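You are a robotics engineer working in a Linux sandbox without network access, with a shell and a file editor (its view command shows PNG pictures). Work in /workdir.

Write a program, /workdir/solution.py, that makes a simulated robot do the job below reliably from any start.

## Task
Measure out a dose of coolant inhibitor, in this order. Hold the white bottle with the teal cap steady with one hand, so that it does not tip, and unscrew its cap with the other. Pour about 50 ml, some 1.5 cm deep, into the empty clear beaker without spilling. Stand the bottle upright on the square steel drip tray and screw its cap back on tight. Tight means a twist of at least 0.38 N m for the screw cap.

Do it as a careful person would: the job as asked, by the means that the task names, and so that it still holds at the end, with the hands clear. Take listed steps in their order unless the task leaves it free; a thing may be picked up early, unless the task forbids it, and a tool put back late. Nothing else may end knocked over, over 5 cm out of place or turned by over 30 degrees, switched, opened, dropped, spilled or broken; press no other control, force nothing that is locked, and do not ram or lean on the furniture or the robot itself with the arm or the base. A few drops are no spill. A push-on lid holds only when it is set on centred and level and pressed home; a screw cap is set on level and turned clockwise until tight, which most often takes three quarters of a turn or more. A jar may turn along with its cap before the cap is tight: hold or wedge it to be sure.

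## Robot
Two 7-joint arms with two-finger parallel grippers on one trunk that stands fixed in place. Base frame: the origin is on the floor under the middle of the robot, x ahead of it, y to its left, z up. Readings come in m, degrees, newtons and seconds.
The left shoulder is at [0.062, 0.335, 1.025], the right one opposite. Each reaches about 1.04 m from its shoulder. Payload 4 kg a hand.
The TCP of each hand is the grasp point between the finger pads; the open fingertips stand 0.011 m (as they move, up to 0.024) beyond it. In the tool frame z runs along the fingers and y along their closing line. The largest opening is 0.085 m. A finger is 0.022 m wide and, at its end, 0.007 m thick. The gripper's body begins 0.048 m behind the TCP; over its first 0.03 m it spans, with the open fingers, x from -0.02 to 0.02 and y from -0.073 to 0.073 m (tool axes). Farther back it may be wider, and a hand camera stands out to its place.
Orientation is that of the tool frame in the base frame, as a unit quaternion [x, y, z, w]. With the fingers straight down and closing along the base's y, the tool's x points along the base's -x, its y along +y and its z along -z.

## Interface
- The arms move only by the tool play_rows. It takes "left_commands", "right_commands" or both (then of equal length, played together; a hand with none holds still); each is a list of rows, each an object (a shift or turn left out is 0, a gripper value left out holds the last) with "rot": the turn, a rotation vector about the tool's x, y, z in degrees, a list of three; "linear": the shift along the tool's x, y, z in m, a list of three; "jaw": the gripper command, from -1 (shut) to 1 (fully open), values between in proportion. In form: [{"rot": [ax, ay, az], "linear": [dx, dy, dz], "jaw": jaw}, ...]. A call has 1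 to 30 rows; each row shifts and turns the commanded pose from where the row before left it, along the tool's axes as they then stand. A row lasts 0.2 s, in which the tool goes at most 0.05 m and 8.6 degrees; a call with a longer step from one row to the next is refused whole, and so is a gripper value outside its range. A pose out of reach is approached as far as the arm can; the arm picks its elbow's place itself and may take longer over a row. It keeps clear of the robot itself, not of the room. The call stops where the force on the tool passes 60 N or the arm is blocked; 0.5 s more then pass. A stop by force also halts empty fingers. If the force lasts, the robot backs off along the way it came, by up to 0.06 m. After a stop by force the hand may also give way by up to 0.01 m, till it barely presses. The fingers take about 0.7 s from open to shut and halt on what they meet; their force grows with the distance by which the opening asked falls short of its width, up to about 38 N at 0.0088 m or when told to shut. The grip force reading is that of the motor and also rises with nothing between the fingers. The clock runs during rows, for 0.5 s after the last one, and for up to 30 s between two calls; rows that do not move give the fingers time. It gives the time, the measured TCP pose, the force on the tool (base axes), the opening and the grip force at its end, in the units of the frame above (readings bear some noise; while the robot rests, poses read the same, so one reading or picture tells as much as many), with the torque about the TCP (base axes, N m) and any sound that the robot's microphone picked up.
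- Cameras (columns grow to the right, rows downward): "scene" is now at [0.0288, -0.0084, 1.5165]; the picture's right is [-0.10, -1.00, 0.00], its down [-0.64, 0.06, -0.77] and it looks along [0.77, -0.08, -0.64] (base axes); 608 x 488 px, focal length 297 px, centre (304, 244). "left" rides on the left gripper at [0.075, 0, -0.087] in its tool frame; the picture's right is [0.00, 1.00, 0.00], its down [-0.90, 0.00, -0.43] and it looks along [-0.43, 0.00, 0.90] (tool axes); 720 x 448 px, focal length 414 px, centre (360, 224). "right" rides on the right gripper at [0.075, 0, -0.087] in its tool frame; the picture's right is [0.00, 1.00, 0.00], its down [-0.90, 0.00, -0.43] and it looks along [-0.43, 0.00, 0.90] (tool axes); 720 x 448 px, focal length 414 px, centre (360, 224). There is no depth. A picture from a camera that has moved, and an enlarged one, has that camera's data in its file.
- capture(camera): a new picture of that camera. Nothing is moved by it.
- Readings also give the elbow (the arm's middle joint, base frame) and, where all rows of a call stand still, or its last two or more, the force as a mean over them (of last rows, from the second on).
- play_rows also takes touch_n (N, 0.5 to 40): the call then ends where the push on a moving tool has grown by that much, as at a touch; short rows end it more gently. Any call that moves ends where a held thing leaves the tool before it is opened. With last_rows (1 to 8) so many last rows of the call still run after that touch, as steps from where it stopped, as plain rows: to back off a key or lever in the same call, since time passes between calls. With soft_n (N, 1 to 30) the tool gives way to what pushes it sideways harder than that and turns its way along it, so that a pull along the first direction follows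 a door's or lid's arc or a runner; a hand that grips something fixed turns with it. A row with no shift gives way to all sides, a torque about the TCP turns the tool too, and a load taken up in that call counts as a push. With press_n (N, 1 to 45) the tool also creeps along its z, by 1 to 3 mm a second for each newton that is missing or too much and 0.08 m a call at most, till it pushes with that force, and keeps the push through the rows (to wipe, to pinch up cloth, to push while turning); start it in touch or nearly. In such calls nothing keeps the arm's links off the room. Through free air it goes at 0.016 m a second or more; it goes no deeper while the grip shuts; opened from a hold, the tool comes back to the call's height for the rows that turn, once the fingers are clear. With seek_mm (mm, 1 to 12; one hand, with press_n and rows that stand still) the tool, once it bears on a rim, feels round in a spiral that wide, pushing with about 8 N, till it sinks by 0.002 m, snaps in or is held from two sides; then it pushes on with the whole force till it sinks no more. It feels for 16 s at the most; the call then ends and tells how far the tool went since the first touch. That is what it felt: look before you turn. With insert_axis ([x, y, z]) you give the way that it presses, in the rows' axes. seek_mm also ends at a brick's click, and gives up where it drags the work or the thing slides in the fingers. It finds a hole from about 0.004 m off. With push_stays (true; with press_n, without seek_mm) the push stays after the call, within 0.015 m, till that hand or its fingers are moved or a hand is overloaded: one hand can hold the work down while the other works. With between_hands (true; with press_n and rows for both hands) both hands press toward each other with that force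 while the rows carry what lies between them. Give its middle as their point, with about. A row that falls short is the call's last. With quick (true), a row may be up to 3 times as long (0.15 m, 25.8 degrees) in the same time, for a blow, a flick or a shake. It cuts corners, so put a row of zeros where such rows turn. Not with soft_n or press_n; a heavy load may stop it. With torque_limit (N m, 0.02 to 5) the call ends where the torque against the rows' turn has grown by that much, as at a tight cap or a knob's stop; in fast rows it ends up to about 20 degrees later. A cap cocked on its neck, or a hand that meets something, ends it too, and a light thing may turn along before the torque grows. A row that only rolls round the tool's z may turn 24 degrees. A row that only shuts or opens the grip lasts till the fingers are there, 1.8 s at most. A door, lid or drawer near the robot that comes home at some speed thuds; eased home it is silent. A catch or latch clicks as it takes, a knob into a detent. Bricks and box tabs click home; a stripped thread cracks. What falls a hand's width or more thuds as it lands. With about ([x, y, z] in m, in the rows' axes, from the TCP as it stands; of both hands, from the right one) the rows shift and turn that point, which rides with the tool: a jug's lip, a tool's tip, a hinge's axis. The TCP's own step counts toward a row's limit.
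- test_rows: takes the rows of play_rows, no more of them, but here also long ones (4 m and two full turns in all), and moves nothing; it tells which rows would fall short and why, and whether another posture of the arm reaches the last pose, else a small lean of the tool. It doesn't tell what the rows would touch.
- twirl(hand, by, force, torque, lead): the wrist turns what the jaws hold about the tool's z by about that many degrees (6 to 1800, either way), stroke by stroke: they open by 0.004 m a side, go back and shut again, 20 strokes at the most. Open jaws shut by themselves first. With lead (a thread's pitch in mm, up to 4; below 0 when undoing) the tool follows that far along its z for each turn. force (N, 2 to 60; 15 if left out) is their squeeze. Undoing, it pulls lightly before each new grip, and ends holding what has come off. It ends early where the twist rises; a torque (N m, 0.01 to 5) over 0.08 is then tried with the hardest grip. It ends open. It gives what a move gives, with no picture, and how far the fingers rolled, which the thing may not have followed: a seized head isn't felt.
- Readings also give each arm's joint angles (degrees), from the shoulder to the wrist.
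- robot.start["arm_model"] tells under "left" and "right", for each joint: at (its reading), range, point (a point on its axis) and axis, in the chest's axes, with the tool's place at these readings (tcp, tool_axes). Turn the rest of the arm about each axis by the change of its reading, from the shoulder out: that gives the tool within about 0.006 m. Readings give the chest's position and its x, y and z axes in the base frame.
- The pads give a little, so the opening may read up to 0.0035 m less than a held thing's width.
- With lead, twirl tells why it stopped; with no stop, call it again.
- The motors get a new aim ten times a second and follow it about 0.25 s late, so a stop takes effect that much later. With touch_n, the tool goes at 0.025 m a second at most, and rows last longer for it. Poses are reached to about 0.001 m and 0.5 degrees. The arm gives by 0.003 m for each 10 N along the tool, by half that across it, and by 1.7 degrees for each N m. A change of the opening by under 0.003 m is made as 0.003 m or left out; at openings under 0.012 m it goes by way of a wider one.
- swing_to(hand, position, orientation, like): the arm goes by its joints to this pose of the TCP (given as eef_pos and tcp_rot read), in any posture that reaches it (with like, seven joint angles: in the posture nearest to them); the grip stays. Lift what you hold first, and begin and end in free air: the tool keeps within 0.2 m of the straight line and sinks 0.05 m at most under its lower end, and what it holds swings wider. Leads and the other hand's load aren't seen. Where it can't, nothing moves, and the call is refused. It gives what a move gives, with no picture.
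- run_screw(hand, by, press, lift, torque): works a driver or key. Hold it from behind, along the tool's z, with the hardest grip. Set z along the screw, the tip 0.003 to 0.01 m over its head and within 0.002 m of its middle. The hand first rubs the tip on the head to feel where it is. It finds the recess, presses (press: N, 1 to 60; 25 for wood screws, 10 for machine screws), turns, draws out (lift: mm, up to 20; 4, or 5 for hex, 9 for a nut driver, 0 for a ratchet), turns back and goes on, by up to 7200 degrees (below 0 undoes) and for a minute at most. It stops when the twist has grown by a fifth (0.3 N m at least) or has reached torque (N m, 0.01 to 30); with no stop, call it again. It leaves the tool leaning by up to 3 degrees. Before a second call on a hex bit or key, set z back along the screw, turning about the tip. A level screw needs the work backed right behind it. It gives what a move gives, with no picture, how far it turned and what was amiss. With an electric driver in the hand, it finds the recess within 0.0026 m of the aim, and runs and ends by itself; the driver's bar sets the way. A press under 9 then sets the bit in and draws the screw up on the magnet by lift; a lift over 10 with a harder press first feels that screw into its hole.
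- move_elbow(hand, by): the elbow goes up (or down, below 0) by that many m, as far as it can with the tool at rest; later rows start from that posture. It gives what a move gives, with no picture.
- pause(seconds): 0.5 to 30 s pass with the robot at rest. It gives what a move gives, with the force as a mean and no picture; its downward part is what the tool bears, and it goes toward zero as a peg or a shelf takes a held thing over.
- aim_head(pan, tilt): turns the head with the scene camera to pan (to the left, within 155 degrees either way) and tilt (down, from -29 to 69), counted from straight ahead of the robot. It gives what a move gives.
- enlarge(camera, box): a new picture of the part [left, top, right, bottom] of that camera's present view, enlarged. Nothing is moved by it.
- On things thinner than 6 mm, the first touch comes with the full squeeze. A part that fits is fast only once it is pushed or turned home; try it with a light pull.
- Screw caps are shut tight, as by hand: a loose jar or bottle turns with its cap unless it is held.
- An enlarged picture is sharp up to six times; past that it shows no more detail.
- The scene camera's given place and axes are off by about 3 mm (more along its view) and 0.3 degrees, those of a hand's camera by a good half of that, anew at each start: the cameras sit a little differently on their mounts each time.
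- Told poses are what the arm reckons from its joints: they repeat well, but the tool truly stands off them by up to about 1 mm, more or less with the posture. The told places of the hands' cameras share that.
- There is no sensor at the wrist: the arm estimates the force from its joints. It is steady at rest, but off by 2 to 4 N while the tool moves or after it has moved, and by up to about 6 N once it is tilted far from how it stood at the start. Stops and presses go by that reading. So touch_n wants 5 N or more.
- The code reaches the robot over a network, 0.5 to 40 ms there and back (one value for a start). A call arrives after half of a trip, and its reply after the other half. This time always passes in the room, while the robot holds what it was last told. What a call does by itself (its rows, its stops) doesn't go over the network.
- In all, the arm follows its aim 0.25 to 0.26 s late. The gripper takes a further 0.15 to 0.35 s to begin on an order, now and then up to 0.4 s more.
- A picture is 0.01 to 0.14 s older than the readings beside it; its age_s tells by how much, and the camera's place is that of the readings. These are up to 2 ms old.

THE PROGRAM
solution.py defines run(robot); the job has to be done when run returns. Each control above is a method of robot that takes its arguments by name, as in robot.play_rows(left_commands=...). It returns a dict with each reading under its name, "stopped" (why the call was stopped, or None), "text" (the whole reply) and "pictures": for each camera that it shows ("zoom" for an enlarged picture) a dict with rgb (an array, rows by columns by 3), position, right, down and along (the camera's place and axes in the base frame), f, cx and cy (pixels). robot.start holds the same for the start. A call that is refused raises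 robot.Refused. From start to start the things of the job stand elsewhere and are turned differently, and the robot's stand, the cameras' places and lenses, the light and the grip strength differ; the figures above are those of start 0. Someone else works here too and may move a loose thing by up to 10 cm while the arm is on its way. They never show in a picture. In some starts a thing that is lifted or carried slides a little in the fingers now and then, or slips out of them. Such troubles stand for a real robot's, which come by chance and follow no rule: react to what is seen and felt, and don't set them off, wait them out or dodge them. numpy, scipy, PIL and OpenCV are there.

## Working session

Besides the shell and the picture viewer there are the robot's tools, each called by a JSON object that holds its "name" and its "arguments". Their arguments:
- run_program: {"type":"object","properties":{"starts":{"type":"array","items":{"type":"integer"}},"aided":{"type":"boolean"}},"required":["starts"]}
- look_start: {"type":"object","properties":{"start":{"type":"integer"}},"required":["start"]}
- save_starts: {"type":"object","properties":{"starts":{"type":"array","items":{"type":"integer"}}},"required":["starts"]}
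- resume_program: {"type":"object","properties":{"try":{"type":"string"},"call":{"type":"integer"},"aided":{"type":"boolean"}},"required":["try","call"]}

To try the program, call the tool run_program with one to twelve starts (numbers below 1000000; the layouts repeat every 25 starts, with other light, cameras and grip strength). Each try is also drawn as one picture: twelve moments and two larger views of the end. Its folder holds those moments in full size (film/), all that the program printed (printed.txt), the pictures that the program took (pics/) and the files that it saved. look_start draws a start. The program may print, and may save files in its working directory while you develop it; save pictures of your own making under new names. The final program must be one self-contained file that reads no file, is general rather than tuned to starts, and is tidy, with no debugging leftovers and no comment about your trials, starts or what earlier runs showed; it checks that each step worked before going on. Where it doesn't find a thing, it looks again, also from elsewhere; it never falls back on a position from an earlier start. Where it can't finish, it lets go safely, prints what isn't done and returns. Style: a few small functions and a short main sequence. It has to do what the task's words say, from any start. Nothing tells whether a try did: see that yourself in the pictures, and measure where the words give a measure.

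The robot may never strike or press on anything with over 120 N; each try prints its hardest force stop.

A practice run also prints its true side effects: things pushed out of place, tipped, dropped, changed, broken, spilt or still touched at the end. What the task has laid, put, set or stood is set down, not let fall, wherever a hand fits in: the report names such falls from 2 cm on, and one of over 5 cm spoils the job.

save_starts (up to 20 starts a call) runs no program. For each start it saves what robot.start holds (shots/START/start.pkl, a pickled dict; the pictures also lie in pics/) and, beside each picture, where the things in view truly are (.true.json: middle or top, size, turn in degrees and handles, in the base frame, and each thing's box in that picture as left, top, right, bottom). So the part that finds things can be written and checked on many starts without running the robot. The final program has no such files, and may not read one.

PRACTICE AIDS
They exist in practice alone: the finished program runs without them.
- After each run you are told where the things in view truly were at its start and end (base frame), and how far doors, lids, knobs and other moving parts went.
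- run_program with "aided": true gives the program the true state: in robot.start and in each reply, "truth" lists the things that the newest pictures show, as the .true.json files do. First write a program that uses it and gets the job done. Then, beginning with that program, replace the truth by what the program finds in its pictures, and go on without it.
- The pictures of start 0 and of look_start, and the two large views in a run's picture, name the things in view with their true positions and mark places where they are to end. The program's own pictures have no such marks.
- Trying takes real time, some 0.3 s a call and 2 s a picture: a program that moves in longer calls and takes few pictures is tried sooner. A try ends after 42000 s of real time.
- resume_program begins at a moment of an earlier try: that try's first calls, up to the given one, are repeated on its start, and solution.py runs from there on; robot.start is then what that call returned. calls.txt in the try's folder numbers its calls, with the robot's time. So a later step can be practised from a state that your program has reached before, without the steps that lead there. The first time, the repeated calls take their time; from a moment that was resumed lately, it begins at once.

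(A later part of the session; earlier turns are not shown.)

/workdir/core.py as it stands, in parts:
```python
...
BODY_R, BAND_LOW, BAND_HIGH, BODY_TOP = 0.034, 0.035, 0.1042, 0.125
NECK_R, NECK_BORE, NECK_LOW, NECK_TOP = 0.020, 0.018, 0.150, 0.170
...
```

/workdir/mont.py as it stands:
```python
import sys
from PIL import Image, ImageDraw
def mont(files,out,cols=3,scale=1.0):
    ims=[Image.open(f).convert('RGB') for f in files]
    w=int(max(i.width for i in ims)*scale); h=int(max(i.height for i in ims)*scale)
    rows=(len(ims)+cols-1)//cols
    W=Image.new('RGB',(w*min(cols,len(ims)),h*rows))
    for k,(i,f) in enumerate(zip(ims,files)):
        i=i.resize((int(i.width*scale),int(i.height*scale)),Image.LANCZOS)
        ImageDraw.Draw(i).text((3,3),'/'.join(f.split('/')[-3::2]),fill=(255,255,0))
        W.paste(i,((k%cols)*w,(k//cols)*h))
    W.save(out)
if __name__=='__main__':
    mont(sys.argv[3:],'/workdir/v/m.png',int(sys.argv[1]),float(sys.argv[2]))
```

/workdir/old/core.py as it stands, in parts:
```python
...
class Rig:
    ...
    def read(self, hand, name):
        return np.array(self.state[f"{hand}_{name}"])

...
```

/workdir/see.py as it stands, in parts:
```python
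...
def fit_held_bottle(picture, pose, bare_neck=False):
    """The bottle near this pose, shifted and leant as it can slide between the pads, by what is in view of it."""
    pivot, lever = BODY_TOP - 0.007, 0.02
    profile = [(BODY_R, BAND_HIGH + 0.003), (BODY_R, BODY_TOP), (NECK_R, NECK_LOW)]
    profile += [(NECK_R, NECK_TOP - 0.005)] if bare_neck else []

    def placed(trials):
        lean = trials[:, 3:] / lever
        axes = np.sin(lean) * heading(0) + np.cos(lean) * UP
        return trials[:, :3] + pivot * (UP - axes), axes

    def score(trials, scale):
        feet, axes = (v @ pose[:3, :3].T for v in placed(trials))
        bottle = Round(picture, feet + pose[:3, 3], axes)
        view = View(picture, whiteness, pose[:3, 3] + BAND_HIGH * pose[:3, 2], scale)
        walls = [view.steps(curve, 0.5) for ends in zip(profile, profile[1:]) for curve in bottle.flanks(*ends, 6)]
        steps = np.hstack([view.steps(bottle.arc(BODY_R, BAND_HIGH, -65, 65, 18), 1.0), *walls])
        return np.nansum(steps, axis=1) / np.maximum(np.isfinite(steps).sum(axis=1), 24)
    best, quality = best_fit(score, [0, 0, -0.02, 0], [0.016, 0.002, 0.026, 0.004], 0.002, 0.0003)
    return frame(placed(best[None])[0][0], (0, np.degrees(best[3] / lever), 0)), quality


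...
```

```bash
cd /workdir && python - <<'E'
s=open('see.py').read()
s=s.replace('''    profile = [(BODY_R, BAND_HIGH + 0.003), (BODY_R, BODY_TOP), (NECK_R, NECK_LOW)]
    profile += [(NECK_R, NECK_TOP - 0.005)] if bare_neck else []
''','''    profile = [(BODY_R, BAND_HIGH + 0.003), (BODY_R, BODY_TOP)]
    profile += [(NECK_R, NECK_LOW), (NECK_R, NECK_TOP - 0.005)] if bare_neck else [(BODY_R - 0.007, BODY_TOP + 0.0125)]
''')
s=s.replace("return np.nansum(steps, axis=1) / np.maximum(np.isfinite(steps).sum(axis=1), 24)","return np.nansum(steps, axis=1) / np.maximum(np.isfinite(steps).sum(axis=1), 24) - (trials[:, 3] / lever) ** 2")
open('see.py','w').write(s)
E
python h3.py 'runs/011*' 'runs/01[346]*'; python mont.py 2 1 runs/014_start10/pics/043_right.png runs/014_start22/pics/160_right.png
```

```text
011_start6/pics/024_right.png cap true [  1.  -1. -39.] 0 | q0.93 err [ 1.5 -0.5  0.1] tilt 1.7
011_start6/pics/026_right.png cap true [  1.  -3. -39.] 0 | q0.91 err [ 1.7  0.9 -0.3] tilt 2.4
011_start6/pics/028_right.png cap true [  1.  -2. -39.] 0 | q0.88 err [ 2.   0.2 -0.2] tilt 3.4
011_start6/pics/031_right.png cap true [  1.  -2. -39.] 0 | q0.87 err [ 2.5  0.5 -0.5] tilt 4.1
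011_start7/pics/025_right.png cap true [  5.  -1. -50.] 0 | q0.43 err [0.8 0.2 7. ] tilt 1.5
011_start7/pics/027_right.png cap true [  4.  -1. -50.] 0 | q0.39 err [-0.   0.9  1. ] tilt 2.0
011_start7/pics/029_right.png cap true [  3.  -0. -50.] 0 | q0.41 err [2.  0.4 0.7] tilt 1.4
011_start7/pics/032_right.png cap true [  2.  -1. -50.] 0 | q0.42 err [2.  0.7 0.9] tilt 1.9
013_start6/pics/025_right.png cap true [  6.  -2. -62.] 2 | q0.31 err [-6.   2.1 19.8] tilt 7.9
014_start10/pics/043_right.png cap true [ -6.   1. -15.] 4 | q0.74 err [-0.8 -0.3  0.5] tilt 3.3
014_start10/pics/162_right.png bare true [ -2.   1. -18.] 2 | q0.75 err [ 0.7 -0.3  0.7] tilt 2.8
014_start17/pics/073_right.png bare true [ -4.  -0. -18.] 0 | q0.78 err [0.8 0.8 0.3] tilt 1.1
014_start17/pics/135_right.png bare true [ -6.   1. -25.] 3 | q0.80 err [-0.  -0.4 -0.2] tilt 3.1
014_start20/pics/158_right.png bare true [ -8.  -0. -18.] 4 | q0.74 err [ 0.5 -0.1 -0.4] tilt 4.3
014_start22/pics/096_right.png bare true [ -2.   1. -17.] 2 | q0.69 err [ 0.8 -0.6  0.3] tilt 3.8
014_start22/pics/160_right.png bare true [ -6.   1. -28.] 3 | q0.59 err [ 0.7 -0.1  0.2] tilt 0.8
014_start4/pics/137_right.png bare true [ -5.  -0. -24.] 6 | q0.75 err [ 0.1  0.5 -0. ] tilt 7.6
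016_start13/pics/062_right.png bare true [  1.  -1. -24.] 0 | q0.75 err [0.6 0.2 1. ] tilt 1.0
016_start18/pics/023_right.png cap true [  1.  -1. -21.] 0 | q0.80 err [0.2 0.2 0.2] tilt 0.0
016_start18/pics/111_right.png bare true [ -1.  -0. -21.] 0 | q0.79 err [ 0.5 -0.6  0.2] tilt 1.1
016_start20/pics/077_right.png bare true [ 3. -1.  0.] 40 | q0.59 err [1.1 1.  0.7] tilt 40.0
016_start20/pics/080_right.png bare true [ 4. -0.  0.] 50 | q0.61 err [-0.2  0.1  0.6] tilt 50.1
016_start23/pics/027_right.png cap true [  3.  -1. -22.] 0 | q0.87 err [0.4 0.7 0.6] tilt 0.5
510 [0.31208264 0.71762842 0.79446033 0.85790322]
```

View /workdir/v/m.png

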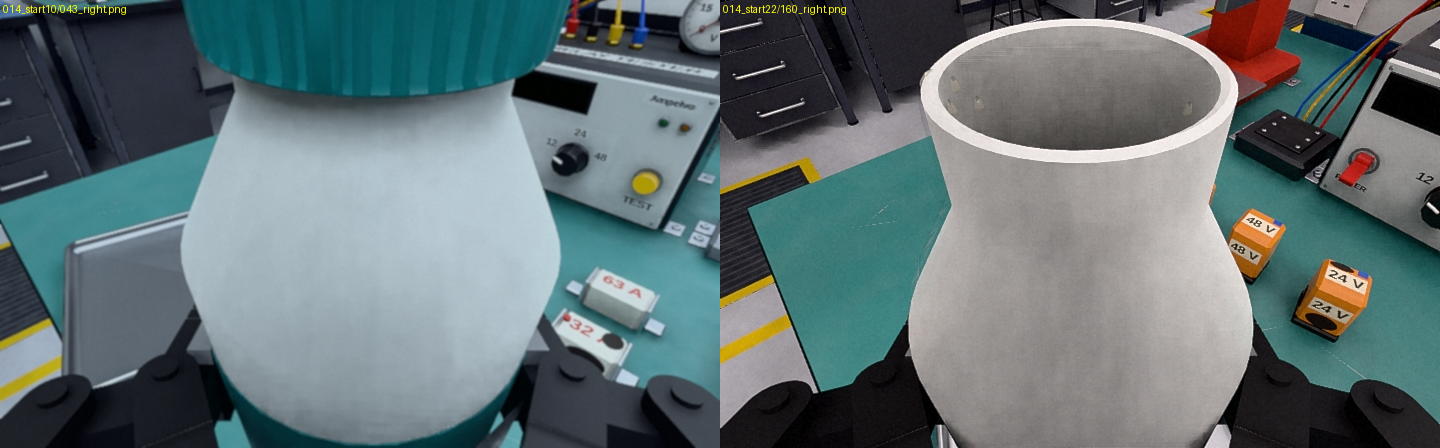

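```bash
cd /workdir; ls; cat mk.sh; wc -l core.py see.py job.py dev.py; cat core.py
```

```text
__pycache__
a1.py
a2.py
a3.py
a4.py
a5.py
c1.py
cl.py
core.py
dev.py
dry.py
h1.py
h2.py
h3.py
job.py
kin.py
mk.sh
mont.py
off.py
old
ov.py
pc.py
pics
runs
see.py
shots
sm.py
solution.py
start0
t1.py
t2.py
t3.py
v
x_torque.py
#!/bin/bash
cd /workdir; cat core.py see.py job.py dev.py "$@" > solution.py; echo 'STEPS=[_step(*s) for s in STEPS]' >> solution.py; python -m py_compile solution.py
  150 core.py
  210 see.py
  487 job.py
   80 dev.py
  927 total
"""Measure out a dose of inhibitor: the right hand holds and pours the bottle, the left works its cap."""
import cv2
import numpy as np
from scipy.ndimage import distance_transform_edt, map_coordinates
from scipy.spatial.transform import Rotation

UP = np.array([0.0, 0.0, 1.0])
SHOULDER = {"left": np.array([0.062, 0.335]), "right": np.array([0.062, -0.335])}

# The bench and the things on it (m); heights count from a thing's foot, the cap's from the bottle's.
BENCH = 0.86
BODY_R, BAND_LOW, BAND_HIGH, BODY_TOP = 0.034, 0.035, 0.1042, 0.125
NECK_R, NECK_BORE, NECK_LOW, NECK_TOP = 0.020, 0.018, 0.150, 0.170
CAP_R, CAP_LOW, CAP_TOP, THREAD_PITCH, LOOSE_RISE = 0.0235, 0.157, 0.173, 0.004, 0.003
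BEAKER_R, BEAKER_BORE, BEAKER_FLOOR, BEAKER_H = 0.0335, 0.032, 0.005, 0.095
TRAY_HALF, TRAY_FLOOR, TRAY_RIM = 0.10, 0.007, 0.018

DOSE_DEPTH, ENOUGH, RISE_PER_DEGREE, READY_TILT = 0.0155, 0.0143, 0.0045, 40
FIRM_TORQUE, LEAST_TORQUE = 0.8, 0.5
GRIP_HEIGHT, CARRY_LIFT, CAP_LIFT = 0.065, 0.15, 0.035
OPEN = {"left": 0.6, "right": 1.0}


class Unfinished(Exception):
    """A step that could not be done."""


# ---------------------------------------------------------------- poses: 4 x 4 matrices in the base frame

def heading(azimuth):
    return np.array([np.cos(np.radians(azimuth)), np.sin(np.radians(azimuth)), 0.0])


def bearing(vector):
    return np.degrees(np.arctan2(vector[1], vector[0]))


def apart(a, b):
    return np.linalg.norm(a[:2] - b[:2])


def frame(position=(0, 0, 0), turn=(0, 0, 0)):
    pose = np.eye(4)
    pose[:3, :3], pose[:3, 3] = Rotation.from_rotvec(turn, degrees=True).as_matrix(), position
    return pose


def upright(foot, azimuth, back=0.0, lift=0.0):
    """The pose of an upright thing whose hand points along the azimuth."""
    return frame(foot + lift * UP - back * heading(azimuth), azimuth * UP)


def hand_pose(height, pitch, depth):
    """A hand pitched down, its camera on top, with a thing's axis this deep beyond the TCP."""
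    return frame(height * UP, (0, 90 + pitch, 0)) @ frame((0, 0, -depth), (0, 0, 180))


GRIP = {"left": hand_pose((CAP_LOW + CAP_TOP) / 2, 60, 0.008), "right": hand_pose(GRIP_HEIGHT, 10, 0.0)}
REST = {"left": (upright(np.array([0.45, 0.52, 1.03]), -10), [10, 0, 45, 90, -15, 72, 35]),
        "right": (upright(np.array([0.58, -0.56, 1.085]), 10), [-75, 35, -45, 120, 45, -35, -10])}


class Rig:
    """The robot. A hand is moved by giving poses for the thing that it holds, or is to hold."""

    def __init__(self, robot):
        self.robot, self.state = robot, robot.start
        self.head = robot.start["pictures"]["scene"]
        self.grip = dict(GRIP)
        self.left_camera_error = np.zeros(3)
        self.fresh_grip_look = np.eye(4)
        self.places = {}

    def call(self, control, **arguments):
        reply = getattr(self.robot, control)(**arguments)
        if "left_eef_pos" in reply:
            self.state = reply
        return reply

    def tool(self, hand):
        turn = Rotation.from_quat(self.state[f"{hand}_tcp_rot"]).as_rotvec(degrees=True)
        return frame(self.state[f"{hand}_eef_pos"], turn)

    def held(self, hand):
        return self.tool(hand) @ np.linalg.inv(self.grip[hand])

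    def place(self, hand):
        """The foot and the azimuth of the thing in the hand."""
        pose = self.held(hand)
        return pose[:3, 3], bearing(pose[:3, 0])

    def holds(self, hand, radius):
        return abs(self.state[f"{hand}_gripper_width"] - 2 * radius) < 0.005

    def rows(self, hand, poses, step, degrees, start=None):
        tool, rows = self.tool(hand) if start is None else start @ self.grip[hand], []
        for pose in poses:
            change = np.linalg.inv(tool) @ pose @ self.grip[hand]
            shift, turn = change[:3, 3], Rotation.from_matrix(change[:3, :3]).as_rotvec(degrees=True)
            count = int(np.ceil(max(np.linalg.norm(shift) / step, np.linalg.norm(turn) / degrees, 1)))
            for done in range(count):
                linear = shift @ frame(turn=turn * done / count)[:3, :3] / count
                rows.append({"rot": (turn / count).tolist(), "linear": linear.tolist()})
            tool = tool @ change
        return rows

    def move(self, hand, poses, step=0.03, degrees=8.0, start=None, **options):
        """Go through the poses; tell why the hand was stopped, or None."""
        rows = self.rows(hand, poses, step, degrees, start)
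        for first in range(0, len(rows), 30):
            stopped = self.call("play_rows", **{f"{hand}_commands": rows[first:first + 30]}, **options)["stopped"]
            if stopped:
                return stopped
        return None

    def go(self, hand, poses, **options):
        """A move that has to arrive."""
        stopped = self.move(hand, poses, **options)
        if stopped or np.linalg.norm((self.tool(hand) - poses[-1] @ self.grip[hand])[:3, 3]) > 0.01:
            raise Unfinished(f"the {hand} hand did not arrive ({stopped or 'out of reach'})")

    def reaches(self, hand, poses):
        rows = self.rows(hand, poses, 0.4, 45)
        return "fall short" not in self.call("test_rows", **{f"{hand}_commands": rows})["text"]

    def shut(self, hand):
        self.call("play_rows", **{f"{hand}_commands": [{"jaw": -1.0}]})

    def release(self, hand):
        self.call("play_rows", **{f"{hand}_commands": [{"jaw": OPEN[hand]}]})
        self.grip[hand] = GRIP[hand]

    def swing_to_rest(self, hand):
        pose, joints = REST[hand]
        tool = pose @ GRIP[hand]
        self.call("swing_to", hand=hand, position=tool[:3, 3].tolist(), like=joints,
                  orientation=Rotation.from_matrix(tool[:3, :3]).as_quat().tolist())

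    def picture(self, camera):
        picture = self.call("capture", camera=camera)["pictures"][camera]
        error = self.tool("left")[:3, :3] @ self.left_camera_error if camera == "left" else 0.0
        return {**picture, "position": picture["position"] - error}

    def close_up(self, point, radius):
        """An enlarged head picture of what lies within the radius round a point."""
        size = np.array(self.head["rgb"].shape[1::-1])
        half = radius * self.head["f"] / ((point - self.head["position"]) @ self.head["along"]) * size / size[1]
        middle = np.clip(project(self.head, point), half, size - half)
        box = [int(v) for v in np.r_[middle - half, middle + half]]
        return self.call("enlarge", camera="scene", box=box)["pictures"]["zoom"]
```

```bash
cd /workdir; cat see.py
```

```text
# ---------------------------------------------------------------- seeing: outlines fitted to pictures

def project(picture, points):
    ray = points - picture["position"]
    depth = np.maximum(ray @ picture["along"], 1e-3)
    return np.stack([picture["cx"] + picture["f"] * (ray @ picture["right"]) / depth,
                     picture["cy"] + picture["f"] * (ray @ picture["down"]) / depth], axis=-1)


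def colours(picture):
    return np.log(picture["rgb"] + np.float32(12)).transpose(2, 0, 1)


def whiteness(picture):
    return colours(picture).min(axis=0)


def tealness(picture):
    red, green, blue = colours(picture)
    return np.minimum(green, blue) - red


def colourfulness(picture):
    return np.ptp(colours(picture), axis=0)


def yellowness(picture):
    red, green, blue = colours(picture)
    return (red + green) / 2 - blue


def sample(image, pixels):
    """The image's values at rows of pixels; NaN outside the picture."""
    return map_coordinates(image, [pixels[..., 1] - 0.5, pixels[..., 0] - 0.5], order=1, cval=np.nan)


class View:
    """One shade of a picture, probed across outlines at a given scale (m)."""

    def __init__(self, picture, shade, near, scale):
        self.picture = picture
        self.gap = max(scale * picture["f"] / np.linalg.norm(near - picture["position"]), 1.2)
        self.image = cv2.GaussianBlur(shade(picture), (0, 0), 0.55 * self.gap)

    def at(self, points):
        return sample(self.image, project(self.picture, points))

    def across(self, curves, gaps):
        """The shade beside the curves, so many gaps to their left as they run in the picture."""
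        pixels = project(self.picture, curves)
        left = np.gradient(pixels, axis=-2)[..., ::-1] * [1, -1]
        left *= self.gap / (np.linalg.norm(left, axis=-1, keepdims=True) + 1e-9)
        return [sample(self.image, pixels + g * left) for g in gaps]

    def steps(self, curves, full):
        """How much higher the shade is on the curves' left, point by point, as a share of a full step."""
        left, right = self.across(curves, (1, -1))
        return np.tanh((left - right) / full)

    def edge(self, curves, full):
        return np.nan_to_num(self.steps(curves, full)).mean(axis=-1)

    def ridge(self, curves, full):
        left, middle, right = self.across(curves, (2, 0, -2))
        return np.nan_to_num(np.tanh((middle - np.maximum(left, right)) / full)).mean(axis=-1)


class Round:
    """Trial poses of a round thing; angles round its axis count from the side that faces the camera."""

    def __init__(self, picture, feet, axes=UP):
        self.feet, self.axes = feet[:, None], np.broadcast_to(axes, feet.shape)[:, None]
        sight = picture["position"] - self.feet
        self.eye_height = (sight * self.axes).sum(axis=-1)
        front = sight - self.eye_height[..., None] * self.axes
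        self.eye_distance = np.linalg.norm(front, axis=-1) + 1e-12
        self.front = front / self.eye_distance[..., None]
        self.side = np.cross(self.axes, self.front)

    def points(self, radius, height, angle):
        radius, height, angle = (np.atleast_1d(v)[..., None] for v in (radius, height, angle))
        return self.feet + height * self.axes + radius * (np.cos(angle) * self.front + np.sin(angle) * self.side)

    def arc(self, radius, height, start=0, end=351, count=40):
        return self.points(radius, height, np.radians(np.linspace(start, end, count)))

    def flanks(self, low, high, count=8):
        """The outline of the wall between two (radius, height), with the thing on its left."""
        radius, height = np.linspace(low, high, count).T
        slope = (low[0] - high[0]) / (high[1] - low[1])
        angle = np.arccos(np.clip((radius - slope * (self.eye_height - height)) / self.eye_distance, -1, 1))
        return self.points(radius, height, angle), self.points(radius, height, -angle)[:, ::-1]


def best_fit(score, guess, span, scale, finest=0.0006):
    """Search round the guess (all in m), coarse to fine; give the best values and their score."""
    best, span = np.array(guess, float), np.array(span, float)
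    while True:
        steps = [np.linspace(-s, s, 2 * int(np.ceil(s / scale)) + 1) for s in span]
        trials = best + np.stack(np.meshgrid(*steps), axis=-1).reshape(-1, len(best))
        scores = score(trials, max(scale, finest))
        best = trials[np.argmax(scores)]
        if scale < 0.3 * finest:
            return best, float(scores.max())
        span, scale = np.minimum(span, scale), scale / 2


def fit_bottle(picture, near, span):
    """A white shoulder over a teal band; from close by the height is fitted too, as the camera's error counts."""
    def score(feet, scale):
        bottle, view = Round(picture, feet), View(picture, whiteness, near + UP * BAND_HIGH, scale)
        shoulder = [*bottle.flanks((BODY_R, BAND_HIGH + 0.003), (BODY_R, BODY_TOP)),
                    *bottle.flanks((BODY_R, BODY_TOP), (BODY_R - 0.005, BODY_TOP + 0.009))]
        parts = [view.edge(bottle.arc(BODY_R, BAND_HIGH, -50, 50, 20), 1.0),
                 np.mean([view.edge(curve, 0.5) for curve in shoulder], axis=0)]
        if distance > 0.14:
            parts.append(view.edge(bottle.arc(BODY_R, BAND_LOW, 50, -50, 20), 0.7))
        return np.mean(parts, axis=0)
    distance = apart(picture["position"], near)
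    close = np.linalg.norm(picture["position"] - near) < 0.4
    best, quality = best_fit(score, near, [span, span, 0.004 * close], 0.004 if close else 0.006)
    return np.array([*best[:2], near[2]]), quality


def fit_beaker(picture, near, span):
    def score(feet, scale):
        view = View(picture, whiteness, near, max(scale, 0.0012))
        return view.ridge(Round(picture, feet).arc(BEAKER_R, BEAKER_H - 0.001), 0.15)
    return best_fit(score, near, [span, span, 0], 0.0035)


def fit_cap(picture, near, span):
    def score(feet, scale):
        view = View(picture, tealness, near + UP * CAP_TOP, scale)
        return view.edge(Round(picture, feet).arc(CAP_R, CAP_TOP), 0.4)
    return best_fit(score, near + LOOSE_RISE * UP, [span, span, 0.012], 0.003, 0.0004)


def fit_neck(picture, near, span):
    def score(feet, scale):
        view = View(picture, whiteness, near + UP * NECK_TOP, scale)
        return view.edge(Round(picture, feet).arc(NECK_BORE, NECK_TOP, 351, 0), 0.3)
    return best_fit(score, near, [span, span, 0], 0.002)


def fit_tray(picture, near, span):
    """A grey square on the teal bench; the third value searched is its turn, as a length along the rim."""
    def square(trials, half):
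        middle = np.c_[trials[:, :2], np.full(len(trials), BENCH + 0.8 * TRAY_RIM)][:, None, None]
        angle = (trials[:, 2:] / TRAY_HALF + np.arange(4) * np.pi / 2)[..., None, None]
        out = np.cos(angle) * heading(0) + np.sin(angle) * heading(90)
        return middle + half * (out + np.linspace(0.75, -0.75, 6)[:, None] * np.cross(UP, out))

    def score(trials, scale):
        view = View(picture, colourfulness, near, scale)
        coloured_inside = view.at(square(trials, 0.6 * TRAY_HALF)[:, :, ::2]) > 0.3
        return view.edge(square(trials, TRAY_HALF), 0.2).mean(axis=1) - coloured_inside.mean(axis=(1, 2))
    best, quality = best_fit(score, [*near[:2], 0], [span, span, TRAY_HALF * np.pi / 4], 0.014, 0.005)
    return np.array([*best[:2], BENCH + TRAY_FLOOR]), quality


def fit_held_bottle(picture, pose, bare_neck=False):
    """The bottle near this pose, shifted and leant as it can slide between the pads, by what is in view of it."""
    pivot, lever = BODY_TOP - 0.007, 0.02
    profile = [(BODY_R, BAND_HIGH + 0.003), (BODY_R, BODY_TOP)]
    profile += [(NECK_R, NECK_LOW), (NECK_R, NECK_TOP - 0.005)] if bare_neck else [(BODY_R - 0.007, BODY_TOP + 0.0125)]

    def placed(trials):
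        lean = trials[:, 3:] / lever
        axes = np.sin(lean) * heading(0) + np.cos(lean) * UP
        return trials[:, :3] + pivot * (UP - axes), axes

    def score(trials, scale):
        feet, axes = (v @ pose[:3, :3].T for v in placed(trials))
        bottle = Round(picture, feet + pose[:3, 3], axes)
        view = View(picture, whiteness, pose[:3, 3] + BAND_HIGH * pose[:3, 2], scale)
        walls = [view.steps(curve, 0.5) for ends in zip(profile, profile[1:]) for curve in bottle.flanks(*ends, 6)]
        steps = np.hstack([view.steps(bottle.arc(BODY_R, BAND_HIGH, -65, 65, 18), 1.0), *walls])
        return np.nansum(steps, axis=1) / np.maximum(np.isfinite(steps).sum(axis=1), 24) - (trials[:, 3] / lever) ** 2
    best, quality = best_fit(score, [0, 0, -0.02, 0], [0.016, 0.002, 0.026, 0.004], 0.002, 0.0003)
    return frame(placed(best[None])[0][0], (0, np.degrees(best[3] / lever), 0)), quality


WALL_HEIGHTS = np.arange(-0.004, 0.05, 0.0005)


def wall_tint(picture, beaker):
    """The yellowness of the beaker's near wall, a row for each height, on the side away from the hand."""
    wall = np.concatenate([Round(picture, beaker[None]).arc(BEAKER_BORE, h, -60, 15) for h in WALL_HEIGHTS])
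    return np.nan_to_num(View(picture, yellowness, beaker, 0.0005).at(wall))


def liquid_depth(tint):
    """From the tint that the wall has gained: the height of the liquid's band, and whether any has come at all."""
    profile = np.median(tint, axis=1)
    peak = np.argmax(profile[WALL_HEIGHTS < BEAKER_FLOOR + 0.007])
    bottom = np.argmax(profile > 0.5 * profile[peak])
    top = peak + np.argmax(np.r_[profile[peak:-1] < 0.72 * profile[peak], True])
    depth = WALL_HEIGHTS[top] - WALL_HEIGHTS[bottom] if profile[peak] > 0.055 else 0.0
    return depth, tint[WALL_HEIGHTS > BEAKER_FLOOR].mean() > 0.01


def free_spots(picture, near):
    """Places on the bench with bare teal all round them, nearest first."""
    x, y = np.meshgrid(np.arange(0.45, 0.95, 0.01), np.arange(-0.6, 0.6, 0.01))
    grid = np.stack([x, y, np.full_like(x, BENCH)], axis=-1)
    bare = View(picture, tealness, near, 0.003).at(grid) > 0.25
    return sorted(grid[distance_transform_edt(bare, 0.01) > 0.055], key=lambda spot: apart(spot, near))
```

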